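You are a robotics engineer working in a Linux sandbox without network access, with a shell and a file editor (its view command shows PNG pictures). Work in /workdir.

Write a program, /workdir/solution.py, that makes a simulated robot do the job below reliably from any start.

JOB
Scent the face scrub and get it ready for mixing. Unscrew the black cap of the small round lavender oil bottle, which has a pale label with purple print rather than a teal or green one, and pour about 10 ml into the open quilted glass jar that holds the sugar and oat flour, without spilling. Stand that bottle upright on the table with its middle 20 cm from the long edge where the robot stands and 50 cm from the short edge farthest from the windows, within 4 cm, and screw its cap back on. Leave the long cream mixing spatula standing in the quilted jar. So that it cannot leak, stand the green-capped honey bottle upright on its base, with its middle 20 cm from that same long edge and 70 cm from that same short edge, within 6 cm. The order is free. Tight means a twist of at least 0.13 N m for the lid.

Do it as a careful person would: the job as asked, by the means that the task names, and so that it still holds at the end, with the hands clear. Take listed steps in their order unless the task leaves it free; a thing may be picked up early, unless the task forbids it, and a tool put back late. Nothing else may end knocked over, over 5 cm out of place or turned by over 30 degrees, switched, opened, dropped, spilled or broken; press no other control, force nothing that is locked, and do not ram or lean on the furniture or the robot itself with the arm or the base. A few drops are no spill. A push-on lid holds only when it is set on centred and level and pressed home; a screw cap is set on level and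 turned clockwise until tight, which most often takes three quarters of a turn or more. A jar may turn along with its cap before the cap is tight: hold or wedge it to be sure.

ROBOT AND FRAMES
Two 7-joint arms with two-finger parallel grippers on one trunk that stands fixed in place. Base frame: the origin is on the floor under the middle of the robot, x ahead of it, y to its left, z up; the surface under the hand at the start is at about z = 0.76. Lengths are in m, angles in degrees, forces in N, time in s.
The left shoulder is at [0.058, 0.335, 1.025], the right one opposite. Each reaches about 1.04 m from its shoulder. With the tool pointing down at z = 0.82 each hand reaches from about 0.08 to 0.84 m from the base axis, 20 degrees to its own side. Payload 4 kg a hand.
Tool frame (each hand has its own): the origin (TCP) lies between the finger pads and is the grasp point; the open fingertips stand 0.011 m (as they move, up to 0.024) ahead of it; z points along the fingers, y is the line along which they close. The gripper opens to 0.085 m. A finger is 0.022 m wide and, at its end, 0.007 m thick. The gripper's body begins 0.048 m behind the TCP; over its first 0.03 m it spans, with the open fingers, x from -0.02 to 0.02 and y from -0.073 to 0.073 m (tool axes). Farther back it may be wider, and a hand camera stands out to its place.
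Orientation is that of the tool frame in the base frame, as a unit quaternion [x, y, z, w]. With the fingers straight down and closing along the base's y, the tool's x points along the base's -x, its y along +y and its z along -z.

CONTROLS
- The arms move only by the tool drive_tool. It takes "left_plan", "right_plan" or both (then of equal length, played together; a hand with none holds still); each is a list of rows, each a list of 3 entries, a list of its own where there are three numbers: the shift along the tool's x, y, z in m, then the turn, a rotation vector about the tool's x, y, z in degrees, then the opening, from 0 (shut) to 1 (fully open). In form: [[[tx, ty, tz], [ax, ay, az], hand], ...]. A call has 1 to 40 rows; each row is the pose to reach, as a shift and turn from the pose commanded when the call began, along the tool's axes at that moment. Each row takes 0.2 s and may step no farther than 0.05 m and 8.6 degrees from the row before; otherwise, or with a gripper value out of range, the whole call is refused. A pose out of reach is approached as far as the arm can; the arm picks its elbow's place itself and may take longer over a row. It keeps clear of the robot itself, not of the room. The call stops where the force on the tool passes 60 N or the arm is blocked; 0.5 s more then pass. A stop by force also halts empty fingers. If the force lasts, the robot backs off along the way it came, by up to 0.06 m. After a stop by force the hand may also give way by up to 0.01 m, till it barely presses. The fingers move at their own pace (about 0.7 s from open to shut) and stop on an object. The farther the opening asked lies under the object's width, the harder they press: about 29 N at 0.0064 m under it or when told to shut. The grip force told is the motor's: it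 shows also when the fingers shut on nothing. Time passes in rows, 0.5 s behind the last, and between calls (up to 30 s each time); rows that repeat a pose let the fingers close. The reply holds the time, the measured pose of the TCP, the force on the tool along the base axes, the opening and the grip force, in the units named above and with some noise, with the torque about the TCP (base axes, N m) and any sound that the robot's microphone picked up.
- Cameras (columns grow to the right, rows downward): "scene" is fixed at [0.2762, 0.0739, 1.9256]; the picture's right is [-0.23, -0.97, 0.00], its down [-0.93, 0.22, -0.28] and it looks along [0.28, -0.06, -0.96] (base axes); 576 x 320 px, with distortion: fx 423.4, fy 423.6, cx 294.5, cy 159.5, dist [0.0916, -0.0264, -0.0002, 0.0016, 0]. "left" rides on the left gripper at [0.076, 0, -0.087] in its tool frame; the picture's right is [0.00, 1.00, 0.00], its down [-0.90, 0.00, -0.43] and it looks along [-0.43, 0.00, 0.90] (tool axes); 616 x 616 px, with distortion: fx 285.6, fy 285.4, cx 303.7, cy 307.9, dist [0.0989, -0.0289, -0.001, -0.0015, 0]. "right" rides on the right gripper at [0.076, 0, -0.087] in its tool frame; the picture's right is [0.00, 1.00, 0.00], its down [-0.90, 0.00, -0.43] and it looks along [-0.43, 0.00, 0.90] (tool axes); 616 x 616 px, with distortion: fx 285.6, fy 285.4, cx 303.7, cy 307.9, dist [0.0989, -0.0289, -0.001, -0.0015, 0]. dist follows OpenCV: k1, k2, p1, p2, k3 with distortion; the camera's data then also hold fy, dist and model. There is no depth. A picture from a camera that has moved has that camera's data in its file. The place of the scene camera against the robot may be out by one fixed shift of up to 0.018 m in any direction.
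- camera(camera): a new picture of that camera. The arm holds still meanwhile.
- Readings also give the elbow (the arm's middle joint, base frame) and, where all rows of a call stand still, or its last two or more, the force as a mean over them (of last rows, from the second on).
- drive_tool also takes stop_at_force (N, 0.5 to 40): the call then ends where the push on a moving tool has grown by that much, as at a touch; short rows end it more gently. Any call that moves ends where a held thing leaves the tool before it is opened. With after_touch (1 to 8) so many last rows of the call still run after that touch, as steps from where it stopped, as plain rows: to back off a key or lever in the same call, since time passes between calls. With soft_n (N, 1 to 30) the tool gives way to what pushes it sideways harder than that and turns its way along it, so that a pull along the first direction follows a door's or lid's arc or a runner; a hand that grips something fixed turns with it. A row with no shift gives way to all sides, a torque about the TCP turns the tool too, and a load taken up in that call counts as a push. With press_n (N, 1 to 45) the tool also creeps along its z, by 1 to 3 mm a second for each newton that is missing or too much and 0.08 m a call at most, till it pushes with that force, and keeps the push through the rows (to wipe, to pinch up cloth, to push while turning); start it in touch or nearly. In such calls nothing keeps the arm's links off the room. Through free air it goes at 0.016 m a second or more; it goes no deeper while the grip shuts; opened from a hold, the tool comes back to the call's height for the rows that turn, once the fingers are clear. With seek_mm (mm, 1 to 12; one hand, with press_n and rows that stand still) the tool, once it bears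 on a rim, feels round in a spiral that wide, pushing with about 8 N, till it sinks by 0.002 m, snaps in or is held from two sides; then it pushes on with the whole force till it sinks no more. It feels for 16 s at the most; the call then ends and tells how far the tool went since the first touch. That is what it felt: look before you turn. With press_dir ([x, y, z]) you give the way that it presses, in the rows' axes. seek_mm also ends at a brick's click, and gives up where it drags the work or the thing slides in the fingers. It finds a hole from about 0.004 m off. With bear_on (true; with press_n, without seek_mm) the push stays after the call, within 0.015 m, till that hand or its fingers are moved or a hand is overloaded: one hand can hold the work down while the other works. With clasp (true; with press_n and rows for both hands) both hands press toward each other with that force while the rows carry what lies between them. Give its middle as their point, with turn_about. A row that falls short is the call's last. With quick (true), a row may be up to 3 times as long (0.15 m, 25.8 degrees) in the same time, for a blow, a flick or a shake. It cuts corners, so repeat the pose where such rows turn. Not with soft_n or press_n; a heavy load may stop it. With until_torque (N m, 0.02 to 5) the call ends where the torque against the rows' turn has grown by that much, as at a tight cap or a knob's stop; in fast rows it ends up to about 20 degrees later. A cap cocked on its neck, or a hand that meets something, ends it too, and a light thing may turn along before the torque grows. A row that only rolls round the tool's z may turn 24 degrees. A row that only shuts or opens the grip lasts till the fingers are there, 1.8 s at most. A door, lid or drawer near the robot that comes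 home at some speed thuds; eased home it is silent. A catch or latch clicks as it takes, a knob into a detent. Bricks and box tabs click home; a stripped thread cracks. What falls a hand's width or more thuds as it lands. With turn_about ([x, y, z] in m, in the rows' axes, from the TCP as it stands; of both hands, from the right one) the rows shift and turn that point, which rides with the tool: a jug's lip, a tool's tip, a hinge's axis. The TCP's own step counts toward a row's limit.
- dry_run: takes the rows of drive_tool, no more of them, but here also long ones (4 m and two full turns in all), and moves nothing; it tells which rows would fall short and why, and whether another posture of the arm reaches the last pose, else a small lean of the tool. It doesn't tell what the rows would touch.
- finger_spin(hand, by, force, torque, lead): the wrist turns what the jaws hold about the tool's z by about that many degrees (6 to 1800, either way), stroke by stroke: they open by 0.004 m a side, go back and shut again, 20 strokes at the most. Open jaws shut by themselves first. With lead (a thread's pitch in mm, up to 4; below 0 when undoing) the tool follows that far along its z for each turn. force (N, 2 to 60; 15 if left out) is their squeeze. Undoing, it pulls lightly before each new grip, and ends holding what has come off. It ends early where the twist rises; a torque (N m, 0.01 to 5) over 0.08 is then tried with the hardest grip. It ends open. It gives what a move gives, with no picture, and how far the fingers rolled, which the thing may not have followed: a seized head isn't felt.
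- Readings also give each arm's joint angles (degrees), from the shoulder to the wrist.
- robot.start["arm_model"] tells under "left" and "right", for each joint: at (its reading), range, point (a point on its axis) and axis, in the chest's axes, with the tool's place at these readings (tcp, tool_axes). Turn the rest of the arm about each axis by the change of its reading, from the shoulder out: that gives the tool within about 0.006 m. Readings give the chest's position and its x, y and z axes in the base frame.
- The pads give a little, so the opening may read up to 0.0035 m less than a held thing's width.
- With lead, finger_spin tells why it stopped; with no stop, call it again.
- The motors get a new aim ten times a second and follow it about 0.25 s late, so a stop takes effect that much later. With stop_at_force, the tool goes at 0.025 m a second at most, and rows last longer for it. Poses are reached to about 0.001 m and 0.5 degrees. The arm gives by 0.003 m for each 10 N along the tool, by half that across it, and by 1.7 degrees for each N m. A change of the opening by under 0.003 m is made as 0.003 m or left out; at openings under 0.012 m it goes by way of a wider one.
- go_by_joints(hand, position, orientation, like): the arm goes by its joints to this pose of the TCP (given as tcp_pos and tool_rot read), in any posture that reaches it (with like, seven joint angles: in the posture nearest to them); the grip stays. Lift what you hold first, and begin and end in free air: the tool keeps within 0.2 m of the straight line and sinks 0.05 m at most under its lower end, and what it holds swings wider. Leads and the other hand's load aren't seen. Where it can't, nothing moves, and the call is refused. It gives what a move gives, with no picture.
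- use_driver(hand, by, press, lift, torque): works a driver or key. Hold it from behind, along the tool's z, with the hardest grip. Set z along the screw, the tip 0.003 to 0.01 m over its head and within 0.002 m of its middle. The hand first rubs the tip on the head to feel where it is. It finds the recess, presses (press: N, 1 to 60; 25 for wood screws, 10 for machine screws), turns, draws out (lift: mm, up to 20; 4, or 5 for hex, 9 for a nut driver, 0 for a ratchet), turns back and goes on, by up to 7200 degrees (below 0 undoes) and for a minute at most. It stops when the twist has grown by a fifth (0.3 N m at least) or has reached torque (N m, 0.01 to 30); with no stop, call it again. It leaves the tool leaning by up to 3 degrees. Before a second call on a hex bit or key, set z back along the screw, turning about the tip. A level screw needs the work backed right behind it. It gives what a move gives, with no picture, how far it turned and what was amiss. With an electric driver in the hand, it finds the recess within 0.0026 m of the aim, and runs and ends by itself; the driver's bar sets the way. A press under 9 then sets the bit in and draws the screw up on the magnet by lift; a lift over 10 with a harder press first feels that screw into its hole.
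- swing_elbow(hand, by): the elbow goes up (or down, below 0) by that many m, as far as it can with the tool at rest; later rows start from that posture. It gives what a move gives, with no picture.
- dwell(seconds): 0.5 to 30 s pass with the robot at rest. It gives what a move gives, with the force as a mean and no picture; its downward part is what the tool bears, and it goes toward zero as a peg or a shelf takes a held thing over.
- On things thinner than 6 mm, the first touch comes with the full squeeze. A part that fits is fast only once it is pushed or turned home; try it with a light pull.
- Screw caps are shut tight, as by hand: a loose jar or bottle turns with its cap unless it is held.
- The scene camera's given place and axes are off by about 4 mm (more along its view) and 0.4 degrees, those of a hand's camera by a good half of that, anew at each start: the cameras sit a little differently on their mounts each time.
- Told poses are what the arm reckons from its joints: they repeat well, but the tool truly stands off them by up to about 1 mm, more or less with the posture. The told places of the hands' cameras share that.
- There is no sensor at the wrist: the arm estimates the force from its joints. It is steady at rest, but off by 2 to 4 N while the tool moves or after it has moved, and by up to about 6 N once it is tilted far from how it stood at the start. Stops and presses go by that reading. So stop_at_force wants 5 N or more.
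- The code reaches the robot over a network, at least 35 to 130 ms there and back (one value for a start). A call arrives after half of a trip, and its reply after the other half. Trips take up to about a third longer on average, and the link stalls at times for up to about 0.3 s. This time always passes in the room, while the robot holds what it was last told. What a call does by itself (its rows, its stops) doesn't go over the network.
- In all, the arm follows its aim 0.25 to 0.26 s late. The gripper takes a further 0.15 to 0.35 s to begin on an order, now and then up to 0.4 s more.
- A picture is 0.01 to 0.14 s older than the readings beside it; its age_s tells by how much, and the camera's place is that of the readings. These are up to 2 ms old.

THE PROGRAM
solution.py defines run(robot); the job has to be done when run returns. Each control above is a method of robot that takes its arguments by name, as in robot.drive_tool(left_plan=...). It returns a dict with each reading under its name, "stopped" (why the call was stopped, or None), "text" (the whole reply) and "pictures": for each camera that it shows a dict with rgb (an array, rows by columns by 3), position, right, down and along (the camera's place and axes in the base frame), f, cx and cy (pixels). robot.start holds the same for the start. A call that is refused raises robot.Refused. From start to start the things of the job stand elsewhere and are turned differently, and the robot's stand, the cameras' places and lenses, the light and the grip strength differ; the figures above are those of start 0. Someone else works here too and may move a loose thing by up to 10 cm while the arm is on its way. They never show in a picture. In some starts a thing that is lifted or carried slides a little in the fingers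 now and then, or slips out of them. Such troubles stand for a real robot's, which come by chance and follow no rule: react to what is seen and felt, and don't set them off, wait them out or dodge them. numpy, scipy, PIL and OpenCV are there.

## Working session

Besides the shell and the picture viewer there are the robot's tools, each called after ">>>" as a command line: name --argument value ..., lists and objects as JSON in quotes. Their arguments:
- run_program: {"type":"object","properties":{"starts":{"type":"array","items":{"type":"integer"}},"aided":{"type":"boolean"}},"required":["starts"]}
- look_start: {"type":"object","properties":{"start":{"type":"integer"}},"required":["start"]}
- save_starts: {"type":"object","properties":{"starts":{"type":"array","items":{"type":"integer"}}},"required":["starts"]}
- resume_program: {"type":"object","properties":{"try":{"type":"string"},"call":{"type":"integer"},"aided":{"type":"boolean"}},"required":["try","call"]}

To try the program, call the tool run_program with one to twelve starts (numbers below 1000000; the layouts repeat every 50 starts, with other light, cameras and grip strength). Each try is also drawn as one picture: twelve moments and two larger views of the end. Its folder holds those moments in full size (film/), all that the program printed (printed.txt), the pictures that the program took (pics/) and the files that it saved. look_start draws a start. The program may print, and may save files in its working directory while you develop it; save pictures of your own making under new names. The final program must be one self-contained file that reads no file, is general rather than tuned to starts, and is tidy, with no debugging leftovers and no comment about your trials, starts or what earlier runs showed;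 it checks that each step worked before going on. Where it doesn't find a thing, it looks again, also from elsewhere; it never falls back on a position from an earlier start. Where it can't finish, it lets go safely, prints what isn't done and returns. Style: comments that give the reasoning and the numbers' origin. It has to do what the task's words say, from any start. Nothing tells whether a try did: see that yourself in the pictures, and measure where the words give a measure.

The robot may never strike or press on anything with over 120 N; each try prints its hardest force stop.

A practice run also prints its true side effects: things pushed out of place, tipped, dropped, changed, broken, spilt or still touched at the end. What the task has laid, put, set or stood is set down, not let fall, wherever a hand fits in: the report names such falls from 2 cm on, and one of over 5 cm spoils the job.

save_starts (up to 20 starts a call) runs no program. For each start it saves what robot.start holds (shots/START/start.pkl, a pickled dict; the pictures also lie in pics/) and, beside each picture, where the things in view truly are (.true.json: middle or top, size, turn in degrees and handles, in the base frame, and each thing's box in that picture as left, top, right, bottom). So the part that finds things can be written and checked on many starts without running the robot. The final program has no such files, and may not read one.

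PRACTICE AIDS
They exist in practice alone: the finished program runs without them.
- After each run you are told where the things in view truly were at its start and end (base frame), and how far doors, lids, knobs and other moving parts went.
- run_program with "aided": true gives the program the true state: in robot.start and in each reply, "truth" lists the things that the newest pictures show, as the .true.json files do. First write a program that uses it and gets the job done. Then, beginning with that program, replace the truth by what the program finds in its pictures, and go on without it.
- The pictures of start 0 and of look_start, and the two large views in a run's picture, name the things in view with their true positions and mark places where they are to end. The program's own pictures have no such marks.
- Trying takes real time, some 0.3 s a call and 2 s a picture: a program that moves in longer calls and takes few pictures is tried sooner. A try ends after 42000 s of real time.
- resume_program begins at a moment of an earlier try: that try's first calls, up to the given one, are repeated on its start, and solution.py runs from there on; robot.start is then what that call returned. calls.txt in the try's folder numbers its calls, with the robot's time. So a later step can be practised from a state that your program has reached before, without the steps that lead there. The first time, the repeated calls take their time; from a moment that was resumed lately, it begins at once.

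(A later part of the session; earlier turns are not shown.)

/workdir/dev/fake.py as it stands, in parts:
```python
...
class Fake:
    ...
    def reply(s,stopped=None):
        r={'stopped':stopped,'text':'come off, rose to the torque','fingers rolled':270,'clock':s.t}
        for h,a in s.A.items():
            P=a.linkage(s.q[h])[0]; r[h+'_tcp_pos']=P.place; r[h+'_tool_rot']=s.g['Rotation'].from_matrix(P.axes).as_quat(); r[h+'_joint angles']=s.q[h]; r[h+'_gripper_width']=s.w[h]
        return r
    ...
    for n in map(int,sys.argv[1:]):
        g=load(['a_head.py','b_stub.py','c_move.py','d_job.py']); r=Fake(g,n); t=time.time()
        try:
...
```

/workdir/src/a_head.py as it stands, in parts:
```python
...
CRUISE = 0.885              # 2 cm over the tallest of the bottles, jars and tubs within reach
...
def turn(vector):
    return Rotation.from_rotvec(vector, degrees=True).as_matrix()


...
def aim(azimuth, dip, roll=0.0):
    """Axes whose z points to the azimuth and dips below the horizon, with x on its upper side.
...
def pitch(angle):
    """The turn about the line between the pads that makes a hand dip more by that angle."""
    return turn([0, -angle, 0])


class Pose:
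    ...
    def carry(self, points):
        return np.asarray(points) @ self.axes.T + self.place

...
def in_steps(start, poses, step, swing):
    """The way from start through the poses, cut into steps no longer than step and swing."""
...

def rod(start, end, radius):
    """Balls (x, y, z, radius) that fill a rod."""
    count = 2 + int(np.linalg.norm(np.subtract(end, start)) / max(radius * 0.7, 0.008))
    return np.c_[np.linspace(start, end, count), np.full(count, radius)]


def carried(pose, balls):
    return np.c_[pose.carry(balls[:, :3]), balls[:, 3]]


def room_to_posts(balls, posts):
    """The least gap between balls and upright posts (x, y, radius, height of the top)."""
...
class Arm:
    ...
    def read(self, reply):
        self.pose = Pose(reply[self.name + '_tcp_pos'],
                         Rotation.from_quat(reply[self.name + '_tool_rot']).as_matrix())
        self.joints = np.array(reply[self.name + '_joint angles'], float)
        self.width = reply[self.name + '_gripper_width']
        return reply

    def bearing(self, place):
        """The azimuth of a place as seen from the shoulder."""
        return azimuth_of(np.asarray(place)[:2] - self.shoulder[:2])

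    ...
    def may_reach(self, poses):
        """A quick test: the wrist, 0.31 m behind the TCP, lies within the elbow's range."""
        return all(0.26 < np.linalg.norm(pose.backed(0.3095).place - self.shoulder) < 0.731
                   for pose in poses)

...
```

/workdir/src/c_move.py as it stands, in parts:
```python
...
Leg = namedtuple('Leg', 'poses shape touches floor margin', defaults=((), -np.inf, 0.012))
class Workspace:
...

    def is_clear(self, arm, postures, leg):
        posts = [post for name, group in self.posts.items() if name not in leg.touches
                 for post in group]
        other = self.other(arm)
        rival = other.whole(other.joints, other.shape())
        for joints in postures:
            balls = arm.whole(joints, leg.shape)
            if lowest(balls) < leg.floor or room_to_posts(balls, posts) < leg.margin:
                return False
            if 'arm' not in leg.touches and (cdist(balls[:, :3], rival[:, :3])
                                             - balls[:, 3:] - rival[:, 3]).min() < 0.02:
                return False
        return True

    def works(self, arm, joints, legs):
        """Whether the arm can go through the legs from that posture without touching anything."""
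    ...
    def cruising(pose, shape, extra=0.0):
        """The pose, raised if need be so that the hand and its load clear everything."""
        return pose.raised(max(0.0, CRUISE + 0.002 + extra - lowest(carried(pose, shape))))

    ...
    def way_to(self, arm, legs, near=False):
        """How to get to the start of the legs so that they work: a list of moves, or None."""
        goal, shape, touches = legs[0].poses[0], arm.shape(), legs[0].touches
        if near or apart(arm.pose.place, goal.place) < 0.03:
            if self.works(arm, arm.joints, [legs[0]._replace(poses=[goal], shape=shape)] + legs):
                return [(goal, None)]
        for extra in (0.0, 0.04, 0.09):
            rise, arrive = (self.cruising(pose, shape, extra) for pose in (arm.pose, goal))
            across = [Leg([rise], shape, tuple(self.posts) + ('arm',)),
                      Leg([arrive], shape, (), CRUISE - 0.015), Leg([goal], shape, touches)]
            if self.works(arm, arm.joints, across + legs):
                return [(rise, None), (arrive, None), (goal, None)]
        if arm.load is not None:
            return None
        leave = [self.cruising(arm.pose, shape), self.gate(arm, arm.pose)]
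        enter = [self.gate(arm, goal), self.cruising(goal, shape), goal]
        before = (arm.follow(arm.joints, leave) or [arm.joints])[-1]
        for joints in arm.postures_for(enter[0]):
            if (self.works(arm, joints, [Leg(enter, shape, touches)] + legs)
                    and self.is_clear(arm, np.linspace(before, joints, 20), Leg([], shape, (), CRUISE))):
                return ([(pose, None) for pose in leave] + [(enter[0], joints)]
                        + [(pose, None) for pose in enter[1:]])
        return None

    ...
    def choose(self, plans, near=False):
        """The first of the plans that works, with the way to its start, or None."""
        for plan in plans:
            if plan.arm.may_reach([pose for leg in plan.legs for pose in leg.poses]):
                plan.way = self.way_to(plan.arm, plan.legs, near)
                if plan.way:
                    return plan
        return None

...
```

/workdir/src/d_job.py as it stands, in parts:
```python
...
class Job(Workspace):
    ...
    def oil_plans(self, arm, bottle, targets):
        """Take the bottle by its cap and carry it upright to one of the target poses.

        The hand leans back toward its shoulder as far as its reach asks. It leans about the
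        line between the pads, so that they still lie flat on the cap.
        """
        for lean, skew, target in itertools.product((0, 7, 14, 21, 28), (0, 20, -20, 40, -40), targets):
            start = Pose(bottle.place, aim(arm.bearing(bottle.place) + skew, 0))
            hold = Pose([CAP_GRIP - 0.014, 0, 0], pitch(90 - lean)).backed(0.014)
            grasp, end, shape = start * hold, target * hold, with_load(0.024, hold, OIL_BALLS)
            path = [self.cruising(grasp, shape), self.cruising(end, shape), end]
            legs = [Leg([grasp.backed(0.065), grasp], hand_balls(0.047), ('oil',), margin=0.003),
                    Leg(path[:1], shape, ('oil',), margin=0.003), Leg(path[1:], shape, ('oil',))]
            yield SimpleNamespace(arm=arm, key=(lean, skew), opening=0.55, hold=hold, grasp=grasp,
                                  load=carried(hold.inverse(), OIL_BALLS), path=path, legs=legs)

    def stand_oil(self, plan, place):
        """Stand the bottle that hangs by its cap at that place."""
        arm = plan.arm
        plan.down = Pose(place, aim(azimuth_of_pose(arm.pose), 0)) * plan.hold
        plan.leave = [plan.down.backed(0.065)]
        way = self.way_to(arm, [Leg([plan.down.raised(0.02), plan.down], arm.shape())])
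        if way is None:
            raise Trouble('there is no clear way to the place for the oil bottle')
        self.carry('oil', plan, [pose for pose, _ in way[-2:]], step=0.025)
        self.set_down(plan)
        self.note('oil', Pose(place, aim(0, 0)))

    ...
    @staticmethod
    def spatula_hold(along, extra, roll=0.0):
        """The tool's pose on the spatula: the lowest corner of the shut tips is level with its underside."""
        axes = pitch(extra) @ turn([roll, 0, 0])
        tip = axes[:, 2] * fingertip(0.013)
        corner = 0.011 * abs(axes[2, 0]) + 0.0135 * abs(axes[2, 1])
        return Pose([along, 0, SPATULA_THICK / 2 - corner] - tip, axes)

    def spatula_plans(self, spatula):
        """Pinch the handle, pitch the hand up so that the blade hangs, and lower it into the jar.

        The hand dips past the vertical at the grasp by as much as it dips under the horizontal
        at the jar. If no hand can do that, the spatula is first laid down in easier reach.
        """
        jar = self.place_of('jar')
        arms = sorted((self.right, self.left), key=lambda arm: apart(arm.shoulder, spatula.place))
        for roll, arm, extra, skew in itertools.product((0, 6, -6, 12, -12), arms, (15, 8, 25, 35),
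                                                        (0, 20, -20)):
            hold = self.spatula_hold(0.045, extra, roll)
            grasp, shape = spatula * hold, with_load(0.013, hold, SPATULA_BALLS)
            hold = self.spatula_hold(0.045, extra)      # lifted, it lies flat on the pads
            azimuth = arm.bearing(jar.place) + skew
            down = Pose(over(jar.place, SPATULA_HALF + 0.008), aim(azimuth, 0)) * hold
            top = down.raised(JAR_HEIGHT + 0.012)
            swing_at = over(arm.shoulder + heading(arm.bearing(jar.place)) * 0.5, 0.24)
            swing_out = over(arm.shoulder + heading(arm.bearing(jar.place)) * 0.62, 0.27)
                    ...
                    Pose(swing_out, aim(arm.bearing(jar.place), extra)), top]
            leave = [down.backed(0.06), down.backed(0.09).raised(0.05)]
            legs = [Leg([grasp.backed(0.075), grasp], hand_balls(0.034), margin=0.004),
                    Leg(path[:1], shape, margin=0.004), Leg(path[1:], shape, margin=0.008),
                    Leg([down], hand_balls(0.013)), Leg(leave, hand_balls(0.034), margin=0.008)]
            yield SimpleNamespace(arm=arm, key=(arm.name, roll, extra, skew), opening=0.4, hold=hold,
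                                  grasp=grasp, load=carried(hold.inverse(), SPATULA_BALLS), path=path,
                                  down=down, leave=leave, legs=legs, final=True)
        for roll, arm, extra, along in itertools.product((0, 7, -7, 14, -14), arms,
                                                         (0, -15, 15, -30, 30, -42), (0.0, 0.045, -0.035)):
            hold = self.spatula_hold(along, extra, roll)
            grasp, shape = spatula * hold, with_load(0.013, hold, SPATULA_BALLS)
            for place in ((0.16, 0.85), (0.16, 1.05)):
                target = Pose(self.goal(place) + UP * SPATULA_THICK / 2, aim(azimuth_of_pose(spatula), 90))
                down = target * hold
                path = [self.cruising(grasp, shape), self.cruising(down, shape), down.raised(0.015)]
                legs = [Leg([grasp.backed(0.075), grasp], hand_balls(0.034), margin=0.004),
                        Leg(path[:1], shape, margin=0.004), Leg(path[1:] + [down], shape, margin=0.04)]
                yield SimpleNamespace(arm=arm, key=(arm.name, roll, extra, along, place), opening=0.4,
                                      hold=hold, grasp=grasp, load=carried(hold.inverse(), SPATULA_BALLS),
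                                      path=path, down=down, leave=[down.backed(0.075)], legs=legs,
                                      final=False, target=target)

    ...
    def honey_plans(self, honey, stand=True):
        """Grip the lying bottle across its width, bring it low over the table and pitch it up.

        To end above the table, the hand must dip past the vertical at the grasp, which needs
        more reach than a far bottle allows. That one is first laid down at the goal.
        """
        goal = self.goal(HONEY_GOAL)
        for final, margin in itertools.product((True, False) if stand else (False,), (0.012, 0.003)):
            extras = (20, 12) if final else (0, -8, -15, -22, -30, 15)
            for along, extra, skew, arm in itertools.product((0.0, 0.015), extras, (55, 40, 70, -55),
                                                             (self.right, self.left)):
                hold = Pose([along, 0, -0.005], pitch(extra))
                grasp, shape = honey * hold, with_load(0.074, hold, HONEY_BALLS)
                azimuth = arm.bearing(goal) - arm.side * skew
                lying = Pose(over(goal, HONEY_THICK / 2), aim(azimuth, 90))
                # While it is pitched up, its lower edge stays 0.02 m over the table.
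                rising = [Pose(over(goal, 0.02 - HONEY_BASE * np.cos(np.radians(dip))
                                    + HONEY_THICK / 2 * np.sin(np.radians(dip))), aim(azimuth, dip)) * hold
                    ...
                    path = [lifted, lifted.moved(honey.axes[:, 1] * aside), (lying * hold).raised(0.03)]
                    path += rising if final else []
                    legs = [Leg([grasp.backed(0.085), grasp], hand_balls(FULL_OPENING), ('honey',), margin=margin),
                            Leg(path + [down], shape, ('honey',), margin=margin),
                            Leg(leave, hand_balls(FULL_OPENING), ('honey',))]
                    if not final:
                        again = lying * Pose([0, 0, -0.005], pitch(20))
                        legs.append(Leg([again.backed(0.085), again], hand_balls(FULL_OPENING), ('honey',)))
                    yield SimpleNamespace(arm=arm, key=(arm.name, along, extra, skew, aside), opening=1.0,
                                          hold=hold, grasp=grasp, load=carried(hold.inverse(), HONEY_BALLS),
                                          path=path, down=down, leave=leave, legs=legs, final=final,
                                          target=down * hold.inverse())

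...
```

```bash
cd /workdir/src && python - <<'E'
s=open('c_move.py').read()
s=s.replace('''    def is_clear(self, arm, postures, leg):
        posts = [post for name, group in self.posts.items() if name not in leg.touches
                 for post in group]
        other = self.other(arm)
''','''    def obstacles(self, leg):
        return np.array([post for name, group in self.posts.items() if name not in leg.touches
                         for post in group])

    def is_promising(self, arm, legs):
        """A quick test of the legs' corners, for reach and with the hand alone."""
        return all(arm.may_reach(leg.poses) for leg in legs) and all(
            room_to_posts(carried(pose, leg.shape), self.obstacles(leg)) >= leg.margin
            for leg in legs for pose in leg.poses)

    def is_clear(self, arm, postures, leg):
        posts, other = self.obstacles(leg), self.other(arm)
''')
s=s.replace("            if plan.arm.may_reach([pose for leg in plan.legs for pose in leg.poses]):","            if self.is_promising(plan.arm, plan.legs):")
s=s.replace('''            across = [Leg([rise], shape, tuple(self.posts) + ('arm',)),
                      Leg([arrive], shape, (), CRUISE - 0.015), Leg([goal], shape, touches)]
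            if self.works(arm, arm.joints, across + legs):
                return [(rise, None), (arrive, None), (goal, None)]
''','''            level = by_quarters(rise, arrive)
            across = [Leg([rise], shape, tuple(self.posts) + ('arm',)),
                      Leg(level, shape, (), CRUISE - 0.015), Leg([goal], shape, touches)]
            if self.works(arm, arm.joints, across + legs):
                return [(pose, None) for pose in [rise, *level, goal]]
''')
open('c_move.py','w').write(s)
s=open('a_head.py').read()
s=s.replace('''def rod(start''','''def by_quarters(start, end):
    """The way to end in quarter turns at most, which fixes the direction of a half turn."""
    return in_steps(start, [end], np.inf, 90)


def rod(start''')
open('a_head.py','w').write(s)
s=open('d_job.py').read()
s=s.replace('''(15, 8, 25, 35),
                                                        (0, 20, -20)):''','''(15, 8, 25, 35),
                                                        (0, 20, -20, 40, -40, 60)):''')
s=s.replace('''            path = [self.cruising(grasp, shape),
                    Pose(swing_at, aim(arm.bearing(jar.place), 90 + extra)),
''','''            lifted = self.cruising(grasp, shape)
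            path = [lifted, *by_quarters(lifted, Pose(swing_at, aim(arm.bearing(jar.place), 90 + extra))),
''')
s=s.replace("extras = (20, 12) if final","extras = (20, 12, 30) if final").replace("(55, 40, 70, -55),","(55, 40, 70, -55, -40, -70, 25, 85),")
s=s.replace("self.carry('oil', plan, [pose for pose, _ in way[-2:]], step=0.025)","self.carry('oil', plan, [pose for pose, _ in way], step=0.025)")
open('d_job.py','w').write(s)
E
cd /workdir; (python dev/fake.py $(seq 0 19) > v/f1.txt &  python dev/fake.py $(seq 20 39) > v/f2.txt; wait); cat v/f1.txt v/f2.txt | cut -c1-260
```

```text
0 t269 joints4 cpu2.5 [(14, 0), ('right', 0, 8, 40), ('right', 0.0, -15, 55, 0.0), ('left', 0.0, 20, -55, 0.0)] ok 
1 t267 joints2 cpu1.3 [(14, 0), ('left', 0.0, -8, 55, 0.0), ('right', 0, 15, 0), ('right', 0.0, 20, 55, 0.0)] ok 
2 t267 joints4 cpu2.0 [(0, 0), ('right', 0, 15, 0), ('right', 0.0, -8, 55, 0.0), ('right', 0.0, 20, 55, 0.0)] ok 
3 t269 joints4 cpu1.9 [(0, 0), ('right', 0, 15, 0), ('right', 0.0, -8, 55, 0.0), ('right', 0.0, 20, 55, 0.0)] ok 
4 t265 joints4 cpu1.9 [(0, 0), ('right', 0, 15, 0), ('right', 0.0, -8, 55, 0.0), ('right', 0.0, 20, 55, 0.0)] ok 
5 t268 joints3 cpu1.9 [(14, 0), ('right', 0, 8, 0), ('left', 0.0, -8, 55, 0.0), ('right', 0.0, 20, 55, 0.0)] ok 
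6 t266 joints4 cpu1.9 [(0, 0), ('right', 0, 15, 0), ('right', 0.0, -8, 55, 0.0), ('right', 0.0, 20, 55, 0.0)] ok 
7 t252 joints2 cpu0.9 [(0, 0), ('right', 0.0, 0, 55, 0.0), ('right', 0, 15, 0), ('right', 0.0, 20, 55, 0.0)] ok 
8 t272 joints3 cpu2.0 [(14, 0), ('right', 0, 15, 0), ('left', 0.0, -8, 55, 0.0), ('right', 0.0, 20, 55, 0.0)] ok 
9 t289 joints4 cpu3.4 [(0, 0), ('right', 0, 0, 0.0, (0.16, 1.05)), ('right', 0, 15, 40), ('left', 0.0, -8, -55, 0.0), ('left', 0.015, 30, -55, 0.0)] ok 
10 t268 joints4 cpu2.0 [(0, 0), ('right', 0, 15, 40), ('right', 0.0, -8, 55, 0.0), ('right', 0.0, 20, 55, 0.0)] ok 
11 t255 joints2 cpu2.3 [(0, 0), ('right', 12, 15, 0), ('right', 0.0, -8, 55, 0.0), ('right', 0.0, 20, 55, 0.0)] ok 
12 t267 joints3 cpu1.9 [(0, 0), ('right', 0, 15, 0), ('left', 0.0, 0, 55, 0.0), ('right', 0.0, 20, 55, 0.0)] ok 
13 t282 joints5 cpu2.0 [(0, 0), ('right', 0, 15, 0), ('left', 0.0, 0, 55, 0.0), ('right', 0.0, 20, 55, 0.0)] ok 
14 t261 joints3 cpu1.9 [(0, 0), ('right', 0, 15, 0), ('right', 0.0, -8, 55, 0.0), ('right', 0.0, 20, 55, 0.0)] ok 
15 t284 joints5 cpu2.0 [(0, 0), ('right', 0, 15, 0), ('left', 0.0, 0, 55, 0.0), ('right', 0.0, 20, 55, 0.0)] ok 
16 t161 joints1 cpu1.6 [(0, 0)] Trouble('no hand can take the honey at [ 0.72 -0.01  0.79]') hover_over:577<shift_honey:942<run:977<<module>:53
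17 t306 joints5 cpu2.0 [(0, 0), ('left', 0.0, 0, 55, 0.0), ('right', 0, -15, -0.035, (0.16, 1.05)), ('right', 0, 15, 0), ('right', 0.0, 20, 55, 0.0)] ok 
18 t280 joints5 cpu2.0 [(0, 0), ('right', 0, 15, 0), ('left', 0.0, 0, 55, 0.0), ('right', 0.0, 20, 55, 0.0)] ok 
19 t263 joints3 cpu2.0 [(0, 0), ('right', 0, 15, 0), ('right', 0.0, -8, 55, 0.0), ('right', 0.0, 20, 55, 0.0)] ok 
20 t256 joints2 cpu1.9 [(0, 0), ('right', 0, 15, 0), ('right', 0.0, -8, 55, 0.0), ('right', 0.0, 20, 55, 0.0)] ok 
21 t231 joints3 cpu3.3 [(14, 0), ('right', 0, 0, 0.0, (0.16, 1.05)), ('right', 0, 15, 40)] Trouble('no hand can take the honey at [0.77 0.04 0.79]') hover_over:577<shift_honey:942<do_honey:951<run:979<<module>:53
22 t190 joints2 cpu21.4 [(0, 0), ('left', 0.0, 0, 55, 0.0)] Trouble('no hand can take the spatula at [ 0.49 -0.12  0.76]') hover_over:577<do_spatula:891<run:978<<module>:53
23 t268 joints4 cpu2.7 [(0, 0), ('left', 0, 15, -20), ('left', 0.0, 0, -55, 0.0), ('left', 0.015, 30, -55, 0.0)] ok 
24 t272 joints4 cpu2.0 [(14, 0), ('right', 0, 15, 0), ('left', 0.0, -8, 55, 0.0), ('right', 0.0, 20, 55, 0.0)] ok 
25 t263 joints3 cpu2.0 [(14, 0), ('right', 0, 15, 0), ('right', 0.0, -15, 55, 0.0), ('right', 0.0, 20, 55, 0.0)] ok 
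26 t262 joints4 cpu0.9 [(0, 0), ('right', 0.0, 0, 55, 0.0), ('right', 0, 15, 0), ('right', 0.0, 20, 55, 0.0)] ok 
27 t264 joints4 cpu2.0 [(0, 0), ('right', 0, 15, 0), ('right', 0.0, -8, 55, 0.0), ('right', 0.0, 20, 55, 0.0)] ok 
28 t277 joints4 cpu2.0 [(0, 0), ('right', 0, 15, 0), ('left', 0.0, 0, 55, 0.0), ('right', 0.0, 20, 55, 0.0)] ok 
29 t259 joints3 cpu1.1 [(0, 0), ('right', 0.0, -8, 55, 0.0), ('right', 0, 15, 0), ('right', 0.0, 20, 55, 0.0)] ok 
30 t275 joints4 cpu2.2 [(0, 0), ('right', 0, 15, 0), ('left', 0.0, 0, 55, 0.0), ('right', 0.0, 20, 55, 0.0)] ok 
31 t166 joints2 cpu1.7 [(0, 0)] Trouble('no hand can take the honey at [0.72 0.04 0.79]') hover_over:577<shift_honey:942<run:977<<module>:53
32 t162 joints1 cpu1.8 [(0, 0)] Trouble('no hand can take the honey at [0.72 0.04 0.79]') hover_over:577<shift_honey:942<run:977<<module>:53
33 t290 joints3 cpu2.0 [(14, 0), ('left', 0.0, -8, 55, 0.0), ('right', 0, 0, 0.0, (0.16, 1.05)), ('right', 0, 15, 0), ('right', 0.0, 20, 55, 0.0)] ok 
34 t267 joints3 cpu2.3 [(0, 0), ('right', 0, 8, 0), ('left', 0.0, 0, 55, 0.0), ('right', 0.0, 20, 55, 0.0)] ok 
35 t261 joints3 cpu2.0 [(0, 0), ('right', 0, 15, 0), ('right', 0.0, -8, 55, 0.0), ('right', 0.0, 20, 55, 0.0)] ok 
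36 t163 joints1 cpu2.5 [(14, 0)] Trouble('no hand can take the spatula at [ 0.93 -0.19  0.76]') hover_over:577<do_spatula:891<run:978<<module>:53
37 t256 joints2 cpu2.0 [(0, 0), ('right', 0, 15, 0), ('right', 0.0, -8, 55, 0.0), ('right', 0.0, 20, 55, 0.0)] ok 
38 t269 joints4 cpu2.1 [(0, 0), ('right', 0, 15, 0), ('right', 0.0, -8, 55, 0.0), ('right', 0.0, 20, 55, 0.0)] ok 
39 t265 joints4 cpu2.0 [(0, 0), ('right', 0, 15, 0), ('right', 0.0, -8, 55, 0.0), ('right', 0.0, 20, 55, 0.0)] ok 
```

```bash
cd /workdir/src && cat a_head.py b_stub.py c_move.py d_job.py z_dev.py > ../solution.py
```

```text
(no output)
```

>>> run_program --starts '[1,3]' --aided true

```text
start 1: the program ran to its end; ended at 6 s after 2 calls; force stops 0; side effects: none; picture: runs/016_start1/film.png
truly, at the start (base frame, m): lavender oil bottle middle [0.785, 0.365, 0.8], turned -80.0 degrees; quilted glass jar middle [0.94, 0.091, 0.811], turned 142.0 degrees; white table top [0.75, 0.05, 0.76], turned -90.0 degrees; mixing spatula middle [0.58, -0.157, 0.762], turned 87.0 degrees; honey bottle middle [0.766, 0.091, 0.788], turned -66.0 degrees; vanilla cap middle [0.71, 0.295, 0.858], turned -78.0 degrees; vanilla extract bottle middle [0.71, 0.295, 0.811], turned -78.0 degrees; large measuring spoon middle [0.765, -0.092, 0.769], turned 20.0 degrees; lid middle [0.75, 0.435, 0.834], turned -105.0 degrees
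truly, at the end (base frame, m): lavender oil bottle middle [0.785, 0.365, 0.8], turned -80.0 degrees; quilted glass jar middle [0.94, 0.091, 0.811], turned 142.0 degrees; white table top [0.75, 0.05, 0.76], turned -90.0 degrees; mixing spatula middle [0.58, -0.157, 0.762], turned 87.0 degrees; honey bottle middle [0.766, 0.091, 0.788], turned -66.0 degrees; vanilla cap middle [0.71, 0.295, 0.858], turned -78.0 degrees; vanilla extract bottle middle [0.71, 0.295, 0.811], turned -78.0 degrees; lid middle [0.75, 0.435, 0.834], turned -105.0 degrees
#1 t6 drive r move<travel<go<outlook p[0.4201, -0.2999, 1.1003] w0.0853 F[-0.9, 1.1, 0.1] q[0, -7, -5, 107, 1, 61, -6] 
Traceback (most recent call last):
  File "solution.py", line 1029, in run
    _run(DevRobot(robot))
    ~~~~^^^^^^^^^^^^^^^^^
  File "solution.py", line 974, in run
    job.survey()
    ~~~~~~~~~~^^
  File "solution.py", line 530, in survey
    views = [self.outlook(*outlook) for outlook in OUTLOOKS]
             ~~~~~~~~~~~~^^^^^^^^^^
  File "solution.py", line 527, in outlook
    return self.look(arm)
           ~~~~~~~~~^^^^^
  File "solution.py", line 513, in look
    return View(self.robot.camera(camera=arm.name)['pictures'][arm.name], arm)
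                ~~~~~~~~~~~~~~~~~^^^^^^^^^^^^^^^^^
  File "solution.py", line 1015, in call
    mine = [(x['name'][:8], x['centre'], x['yaw'], x['tilt']) for x in reply.get('truth') or [] if x['centre'][2] > 0.845 or x['name'][:5] in ('laven', 'mixin', 'quilt')]
                                                                                                   ~^^^^^^^^^^
KeyError: 'centre'

start 3: the program ran to its end; ended at 6 s after 2 calls; force stops 0; side effects: none; picture: runs/016_start3/film.png
truly, at the start (base frame, m): lavender oil bottle middle [0.735, 0.315, 0.8], turned -80.0 degrees; quilted glass jar middle [0.918, -0.058, 0.811], turned 26.0 degrees; mixing spatula middle [0.482, -0.22, 0.762], turned 73.0 degrees; honey bottle middle [0.716, 0.041, 0.788], turned -66.0 degrees; vanilla cap middle [0.66, 0.245, 0.858], turned -78.0 degrees; large measuring spoon middle [0.715, -0.142, 0.769], turned 20.0 degrees; vanilla extract bottle middle [0.66, 0.245, 0.811], turned -78.0 degrees
truly, at the end (base frame, m): lavender oil bottle middle [0.735, 0.315, 0.8], turned -80.0 degrees; quilted glass jar middle [0.918, -0.058, 0.811], turned 26.0 degrees; white table top [0.7, 0.0, 0.76], turned -90.0 degrees; mixing spatula middle [0.482, -0.22, 0.762], turned 73.0 degrees; honey bottle middle [0.716, 0.041, 0.788], turned -66.0 degrees; vanilla cap middle [0.66, 0.245, 0.858], turned -78.0 degrees; vanilla extract bottle middle [0.66, 0.245, 0.811], turned -78.0 degrees; small measuring spoon middle [0.691, -0.399, 0.765], turned -2.0 degrees; medium measuring spoon middle [0.709, -0.35, 0.766], turned 7.0 degrees
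#1 t6 drive r move<travel<go<outlook p[0.4207, -0.3002, 1.0999] w0.0853 F[-0.3, 0.7, -0.7] q[-16, -7, -19, 106, -1, 61, -3] 
Traceback (most recent call last):
  File "solution.py", line 1029, in run
    _run(DevRobot(robot))
    ~~~~^^^^^^^^^^^^^^^^^
  File "solution.py", line 974, in run
    job.survey()
    ~~~~~~~~~~^^
  File "solution.py", line 530, in survey
    views = [self.outlook(*outlook) for outlook in OUTLOOKS]
             ~~~~~~~~~~~~^^^^^^^^^^
  File "solution.py", line 527, in outlook
    return self.look(arm)
           ~~~~~~~~~^^^^^
  File "solution.py", line 513, in look
    return View(self.robot.camera(camera=arm.name)['pictures'][arm.name], arm)
                ~~~~~~~~~~~~~~~~~^^^^^^^^^^^^^^^^^
  File "solution.py", line 1015, in call
    mine = [(x['name'][:8], x['centre'], x['yaw'], x['tilt']) for x in reply.get('truth') or [] if x['centre'][2] > 0.845 or x['name'][:5] in ('laven', 'mixin', 'quilt')]
                                                                                                   ~^^^^^^^^^^
KeyError: 'centre'
```

```bash
cd /workdir; cut -c1-250 runs/016*/printed.txt
```

```text
#1 t6 drive r move<travel<go<outlook p[0.4201, -0.2999, 1.1003] w0.0853 F[-0.9, 1.1, 0.1] q[0, -7, -5, 107, 1, 61, -6] 
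Traceback (most recent call last):
  File "solution.py", line 1029, in run
    _run(DevRobot(robot))
    ~~~~^^^^^^^^^^^^^^^^^
  File "solution.py", line 974, in run
    job.survey()
    ~~~~~~~~~~^^
  File "solution.py", line 530, in survey
    views = [self.outlook(*outlook) for outlook in OUTLOOKS]
             ~~~~~~~~~~~~^^^^^^^^^^
  File "solution.py", line 527, in outlook
    return self.look(arm)
           ~~~~~~~~~^^^^^
  File "solution.py", line 513, in look
    return View(self.robot.camera(camera=arm.name)['pictures'][arm.name], arm)
                ~~~~~~~~~~~~~~~~~^^^^^^^^^^^^^^^^^
  File "solution.py", line 1015, in call
    mine = [(x['name'][:8], x['centre'], x['yaw'], x['tilt']) for x in reply.get('truth') or [] if x['centre'][2] > 0.845 or x['name'][:5] in ('laven', 'mixin', 'quilt')]
                                                                                                   ~^^^^^^^^^^
KeyError: 'centre'
#1 t6 drive r move<travel<go<outlook p[0.4207, -0.3002, 1.0999] w0.0853 F[-0.3, 0.7, -0.7] q[-16, -7, -19, 106, -1, 61, -3] 
Traceback (most recent call last):
  File "solution.py", line 1029, in run
    _run(DevRobot(robot))
    ~~~~^^^^^^^^^^^^^^^^^
  File "solution.py", line 974, in run
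    job.survey()
    ~~~~~~~~~~^^
  File "solution.py", line 530, in survey
    views = [self.outlook(*outlook) for outlook in OUTLOOKS]
             ~~~~~~~~~~~~^^^^^^^^^^
  File "solution.py", line 527, in outlook
    return self.look(arm)
           ~~~~~~~~~^^^^^
  File "solution.py", line 513, in look
    return View(self.robot.camera(camera=arm.name)['pictures'][arm.name], arm)
                ~~~~~~~~~~~~~~~~~^^^^^^^^^^^^^^^^^
  File "solution.py", line 1015, in call
    mine = [(x['name'][:8], x['centre'], x['yaw'], x['tilt']) for x in reply.get('truth') or [] if x['centre'][2] > 0.845 or x['name'][:5] in ('laven', 'mixin', 'quilt')]
                                                                                                   ~^^^^^^^^^^
KeyError: 'centre'
```

```bash
cd /workdir/src && python - <<'E'
s=open('z_dev.py').read()
s=s.replace("for x in reply.get('truth') or [] if x['centre'][2] > 0.845 or x['name'][:5] in ('laven', 'mixin', 'quilt')]","for x in reply.get('truth') or [] if 'centre' in x and x['name'][:5] in ('laven', 'mixin', 'quilt', 'lid') + (('honey',) if x['name'] == 'honey bottle' else ()) and (x['name'] != 'lid' or x['centre'][2] > 0.84)]")
open('z_dev.py','w').write(s)
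s=open('d_job.py').read()
s=s.replace('''    def spatula_hold(along, extra, roll=0.0):
        """The tool's pose on the spatula: the lowest corner of the shut tips is level with its underside."""
        axes = pitch(extra) @ turn([roll, 0, 0])''','''    def spatula_hold(along, extra, roll=0.0, yaw=0.0):
        """The tool's pose on the spatula: the lowest corner of the shut tips is level with its underside."""
        axes = turn([0, 0, yaw]) @ pitch(extra) @ turn([roll, 0, 0])''')
s=s.replace("(15, 8, 25, 35),","(15, 8, 25),")
s=s.replace('''        for roll, arm, extra, along in itertools.product((0, 7, -7, 14, -14), arms,
                                                         (0, -15, 15, -30, 30, -42), (0.0, 0.045, -0.035)):
            hold = self.spatula_hold(along, extra, roll)
''','''        for roll, arm, extra, yaw, along in itertools.product(
                (0, 7, -7, 14, -14), arms, (0, -15, -30, -42), (0, 180), (0.0, 0.045, -0.035)):
            hold = self.spatula_hold(along, extra, roll, yaw)
''').replace("key=(arm.name, roll, extra, along, place)","key=(arm.name, roll, extra, yaw, along, place)")
s=s.replace('''            for along, extra, skew, arm in itertools.product((0.0, 0.015), extras, (55, 40, 70, -55, -40, -70, 25, 85),
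                                                             (self.right, self.left)):
                hold = Pose([along, 0, -0.005], pitch(extra))
''','''            grips = ((0.0, 0), (0.015, 0)) + (() if final else ((0.015, 12), (0.015, -12)))
            for (along, roll), extra, skew, arm in itertools.product(
                    grips, extras, (55, 40, 70, -55, -40, -70, 25, 85), (self.right, self.left)):
                hold = Pose([along, 0, -0.005], turn([roll, 0, 0]) @ pitch(extra))
''').replace("key=(arm.name, along, extra, skew, aside)","key=(arm.name, along, roll, extra, skew, aside)")
open('d_job.py','w').write(s)
E
cd /workdir; python dev/fake.py 16 31 21 36 22 | cut -c1-260; cd src; cat a_head.py b_stub.py c_move.py d_job.py z_dev.py > ../solution.py
```

```text
16 t274 joints4 cpu5.9 [(0, 0), ('left', 0.015, -12, 0, 55, -0.04), ('right', 0, 15, 0), ('right', 0.0, 0, 20, 55, 0.0)] ok 
31 t281 joints5 cpu6.0 [(0, 0), ('left', 0.015, -12, 0, 55, -0.04), ('right', 0, 15, 0), ('right', 0.0, 0, 20, 55, 0.0)] ok 
21 t283 joints3 cpu5.5 [(14, 0), ('right', 0, 0, 0, 0.0, (0.16, 1.05)), ('right', 0, 15, 40), ('left', 0.015, -12, -8, -70, 0.0), ('left', 0.0, 0, 20, -55, 0.0)] ok 
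36 t163 joints1 cpu4.7 [(14, 0)] Trouble('no hand can take the spatula at [ 0.93 -0.19  0.76]') hover_over:577<do_spatula:891<run:979<<module>:53
22 t190 joints2 cpu25.9 [(0, 0), ('left', 0.0, 0, 0, 55, 0.0)] Trouble('no hand can take the spatula at [ 0.49 -0.12  0.76]') hover_over:577<do_spatula:891<run:979<<module>:53
```

>>> run_program --starts '[1,3]' --aided true

```text
start 1: the program ran to its end; ended at 95 s after 41 calls; force stops 0; side effects: lavender oil is still touched; lavender oil/cap is still touched; picture: runs/017_start1/film.png
truly, at the start (base frame, m): lavender oil bottle middle [0.785, 0.365, 0.8], turned -80.0 degrees; quilted glass jar middle [0.94, 0.091, 0.811], turned 142.0 degrees; white table top [0.75, 0.05, 0.76], turned -90.0 degrees; mixing spatula middle [0.58, -0.157, 0.762], turned 87.0 degrees; honey bottle middle [0.766, 0.091, 0.788], turned -66.0 degrees; vanilla cap middle [0.71, 0.295, 0.858], turned -78.0 degrees; vanilla extract bottle middle [0.71, 0.295, 0.811], turned -78.0 degrees; large measuring spoon middle [0.765, -0.092, 0.769], turned 20.0 degrees; lid middle [0.75, 0.435, 0.834], turned -105.0 degrees
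truly, at the end (base frame, m): lavender oil bottle middle [0.52, 0.08, 0.926], turned -101.0 degrees; quilted glass jar middle [0.94, 0.091, 0.811], turned 142.0 degrees; white table top [0.75, 0.05, 0.76], turned -90.0 degrees; mixing spatula middle [0.58, -0.157, 0.762], turned 87.0 degrees; honey bottle middle [0.766, 0.091, 0.788], turned -66.0 degrees; lid middle [0.519, 0.081, 1.012], turned -67.0 degrees; metal screw band middle [0.735, 0.198, 0.768], turned -60.0 degrees; flat metal lid middle [0.735, 0.198, 0.761], turned -76.0 degrees; vanilla cap middle [0.71, 0.295, 0.858], turned -78.0 degrees; vanilla extract bottle middle [0.71, 0.295, 0.811], turned -78.0 degrees; large measuring spoon middle [0.765, -0.092, 0.769], turned 20.0 degrees; honey cap middle [0.843, 0.125, 0.788], turned -66.0 degrees; honey flip lid middle [0.855, 0.13, 0.789], turned to 0.0 degrees (shut 0.0, open 165.0); lid middle [0.75, 0.435, 0.834], turned -105.0 degrees; tea tree oil bottle middle [0.75, 0.435, 0.8], turned -105.0 degrees
truly, parts that move: kitchen scale tare button slides from 0 (shut) to 2 (open) mm: -0 at the start, -0 to -0 on the way, -0 at the end; honey flip lid turns from 0 (shut) to 165 (open) degrees: 0 at the start, 0 to 0 on the way, 0 at the end
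 ', [0.94, 0.091, 0.811], 142.0, 0), ('mixing s', [0.58, -0.157, 0.762], 87.0, 0), ('honey bo', [0.766, 0.091, 0.788], -66.0, 90), ('lid', [0.52, 0.081, 0.96], -103.0, 2)]
#34 t56 drive l move<open_oil<do_oil p[0.5198, 0.0803, 0.9704] w0.0473 F[2.2, -1.4, 1.1] q[44, 34, 27, 77, -16, 74, 4] 
#35 t58 drive l grip<open_oil<do_oil p[0.5197, 0.0804, 0.9706] w0.0232 F[1.9, -0.9, 1.1] q[44, 34, 27, 77, -16, 74, 4] 
#36 pic 013_open_oil_r [('lavender', [0.52, 0.08, 0.925], -102.0, 1), ('quilted ', [0.94, 0.091, 0.811], 142.0, 0), ('mixing s', [0.58, -0.157, 0.762], 87.0, 0), ('honey bo', [0.766, 0.091, 0.788], -66.0, 90), ('lid', [0.52, 0.081, 0.96], -102.0, 1)]
#37 t91 finge l open_oil<do_oil p[0.518, 0.08, 0.978] w0.0232 F[-0.3, -2.1, 1.4] q[60, 42, 62, 77, -37, 82, -171] fingers rolled: -371.0 | strokes: 4 | stopped: it has come off its thread and is still held
#38 t93 drive l move<open_oil<do_oil p[0.5181, 0.0804, 1.0183] w0.0232 F[1.4, -1.5, 1.8] q[59, 40, 62, 72, -35, 88, -173] 
#39 pic 014_open_oil_r [('lavender', [0.52, 0.08, 0.926], -101.0, 0), ('quilted ', [0.94, 0.091, 0.811], 142.0, 0), ('mixing s', [0.58, -0.157, 0.762], 87.0, 0), ('honey bo', [0.766, 0.091, 0.788], -66.0, 90), ('lid', [0.519, 0.08, 1.009], -90.0, 1)]
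#40 pic 015_open_oil_l [('lavender', [0.52, 0.08, 0.926], -101.0, 0), ('quilted ', [0.94, 0.091, 0.811], 142.0, 0), ('mixing s', [0.58, -0.157, 0.762], 87.0, 0), ('honey bo', [0.766, 0.091, 0.788], -66.0, 90), ('lid', [0.519, 0.08, 1.009], -90.0, 1)]
#41 t95 drive l move<open_oil<do_oil p[0.5181, 0.0808, 1.0205] w0.0232 F[0.1, -1.5, 1.6] q[62, 66, 112, 72, -72, 118, -176] left hand out of reach, approached as far as the arm can: row 4 (row 4: joint 6, 7 at its end (1 is at the shoulder); short by 0.002 m and 7.0 degrees)
Traceback (most recent call last):
  File "solution.py", line 1030, in run
    _run(DevRobot(robot))
    ~~~~^^^^^^^^^^^^^^^^^
  File "solution.py", line 976, in run
    job.do_oil()
    ~~~~~~~~~~^^
  File "solution.py", line 827, in do_oil
    pair = self.open_oil(holder)
  File "solution.py", line 737, in open_oil
    capper.move(Pose(off.place + UP * 0.06, upright.axes))
    ~~~~~~~~~~~^^^^^^^^^^^^^^^^^^^^^^^^^^^^^^^^^^^^^^^^^^^
  File "solution.py", line 303, in move
    raise Trouble(f'the {self.name} hand ended {distance:.3f} m and {angle:.0f} '
<run_path>.Trouble: the left hand ended 0.018 m and 146 degrees off its aim (no stop was told)

start 3: the program ran to its end; ended at 100 s after 43 calls; force stops 0; side effects: lavender oil is still touched; lavender oil/cap is still touched; picture: runs/017_start3/film.png
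truly, at the start (base frame, m): lavender oil bottle middle [0.735, 0.315, 0.8], turned -80.0 degrees; quilted glass jar middle [0.918, -0.058, 0.811], turned 26.0 degrees; mixing spatula middle [0.482, -0.22, 0.762], turned 73.0 degrees; honey bottle middle [0.716, 0.041, 0.788], turned -66.0 degrees; vanilla cap middle [0.66, 0.245, 0.858], turned -78.0 degrees; large measuring spoon middle [0.715, -0.142, 0.769], turned 20.0 degrees; vanilla extract bottle middle [0.66, 0.245, 0.811], turned -78.0 degrees
truly, at the end (base frame, m): lavender oil bottle middle [0.52, 0.079, 0.927], turned -98.0 degrees; quilted glass jar middle [0.918, -0.058, 0.811], turned 26.0 degrees; mixing spatula middle [0.482, -0.22, 0.762], turned 73.0 degrees; honey bottle middle [0.716, 0.041, 0.788], turned -66.0 degrees; lid middle [0.519, 0.08, 1.012], turned -63.0 degrees; vanilla cap middle [0.66, 0.245, 0.858], turned -78.0 degrees; metal screw band middle [0.685, 0.148, 0.768], turned -60.0 degrees; flat metal lid middle [0.685, 0.148, 0.761], turned -76.0 degrees; vanilla extract bottle middle [0.66, 0.245, 0.811], turned -78.0 degrees; honey cap middle [0.793, 0.075, 0.788], turned -66.0 degrees; honey flip lid middle [0.805, 0.08, 0.789], turned to 0.0 degrees (shut 0.0, open 165.0); large measuring spoon middle [0.715, -0.142, 0.769], turned 20.0 degrees; lid middle [0.7, 0.385, 0.834], turned -105.0 degrees; tea tree oil bottle middle [0.7, 0.385, 0.8], turned -105.0 degrees
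truly, parts that move: honey flip lid turns from 0 (shut) to 165 (open) degrees: 0 at the start, 0 to 0 on the way, 0 at the end
 [0.918, -0.058, 0.811], 26.0, 0), ('mixing s', [0.482, -0.22, 0.762], 73.0, 0), ('honey bo', [0.716, 0.041, 0.788], -66.0, 90), ('lid', [0.52, 0.08, 0.96], -98.0, 0)]
#36 t61 drive l move<open_oil<do_oil p[0.5207, 0.0792, 0.9715] w0.0467 F[-0.7, -0.2, 2.0] q[28, 32, -2, 76, 1, 72, -9] 
#37 t62 drive l grip<open_oil<do_oil p[0.5208, 0.0794, 0.9711] w0.0229 F[-0.7, -0.4, 1.3] q[28, 32, -2, 76, 1, 72, -9] 
#38 pic 013_open_oil_r [('lavender', [0.52, 0.08, 0.926], -98.0, 0), ('quilted ', [0.918, -0.058, 0.811], 26.0, 0), ('mixing s', [0.482, -0.22, 0.762], 73.0, 0), ('honey bo', [0.716, 0.041, 0.788], -66.0, 90), ('lid', [0.52, 0.08, 0.96], -98.0, 0)]
#39 t96 finge l open_oil<do_oil p[0.5198, 0.0796, 0.9798] w0.0232 F[0.0, -0.6, -0.2] q[56, 38, 51, 76, -30, 79, -176] fingers rolled: -371.0 | strokes: 4 | stopped: it has come off its thread and is still held
#40 t98 drive l move<open_oil<do_oil p[0.5195, 0.0793, 1.0197] w0.0232 F[-0.3, -0.9, -0.4] q[57, 38, 56, 71, -31, 86, -175] 
#41 pic 014_open_oil_r [('lavender', [0.52, 0.08, 0.927], -98.0, 0), ('quilted ', [0.918, -0.058, 0.811], 26.0, 0), ('mixing s', [0.482, -0.22, 0.762], 73.0, 0), ('honey bo', [0.716, 0.041, 0.788], -66.0, 90), ('lid', [0.52, 0.079, 1.01], -86.0, 0)]
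#42 pic 015_open_oil_l [('lavender', [0.52, 0.079, 0.927], -98.0, 0), ('quilted ', [0.918, -0.058, 0.811], 26.0, 0), ('mixing s', [0.482, -0.22, 0.762], 73.0, 0), ('honey bo', [0.716, 0.041, 0.788], -66.0, 90), ('lid', [0.52, 0.079, 1.01], -86.0, 0)]
#43 t100 drive l move<open_oil<do_oil p[0.5192, 0.0803, 1.0223] w0.0232 F[0.1, -0.5, 0.0] q[62, 66, 112, 72, -72, 117, -175] left hand out of reach, approached as far as the arm can: row 4 (row 4: joint 6, 7 at its end (1 is at the shoulder); short by 0.001 m and 7.0 degrees)
Traceback (most recent call last):
  File "solution.py", line 1030, in run
    _run(DevRobot(robot))
    ~~~~^^^^^^^^^^^^^^^^^
  File "solution.py", line 976, in run
    job.do_oil()
    ~~~~~~~~~~^^
  File "solution.py", line 827, in do_oil
    pair = self.open_oil(holder)
  File "solution.py", line 737, in open_oil
    capper.move(Pose(off.place + UP * 0.06, upright.axes))
    ~~~~~~~~~~~^^^^^^^^^^^^^^^^^^^^^^^^^^^^^^^^^^^^^^^^^^^
  File "solution.py", line 303, in move
    raise Trouble(f'the {self.name} hand ended {distance:.3f} m and {angle:.0f} '
<run_path>.Trouble: the left hand ended 0.018 m and 146 degrees off its aim (no stop was told)
```

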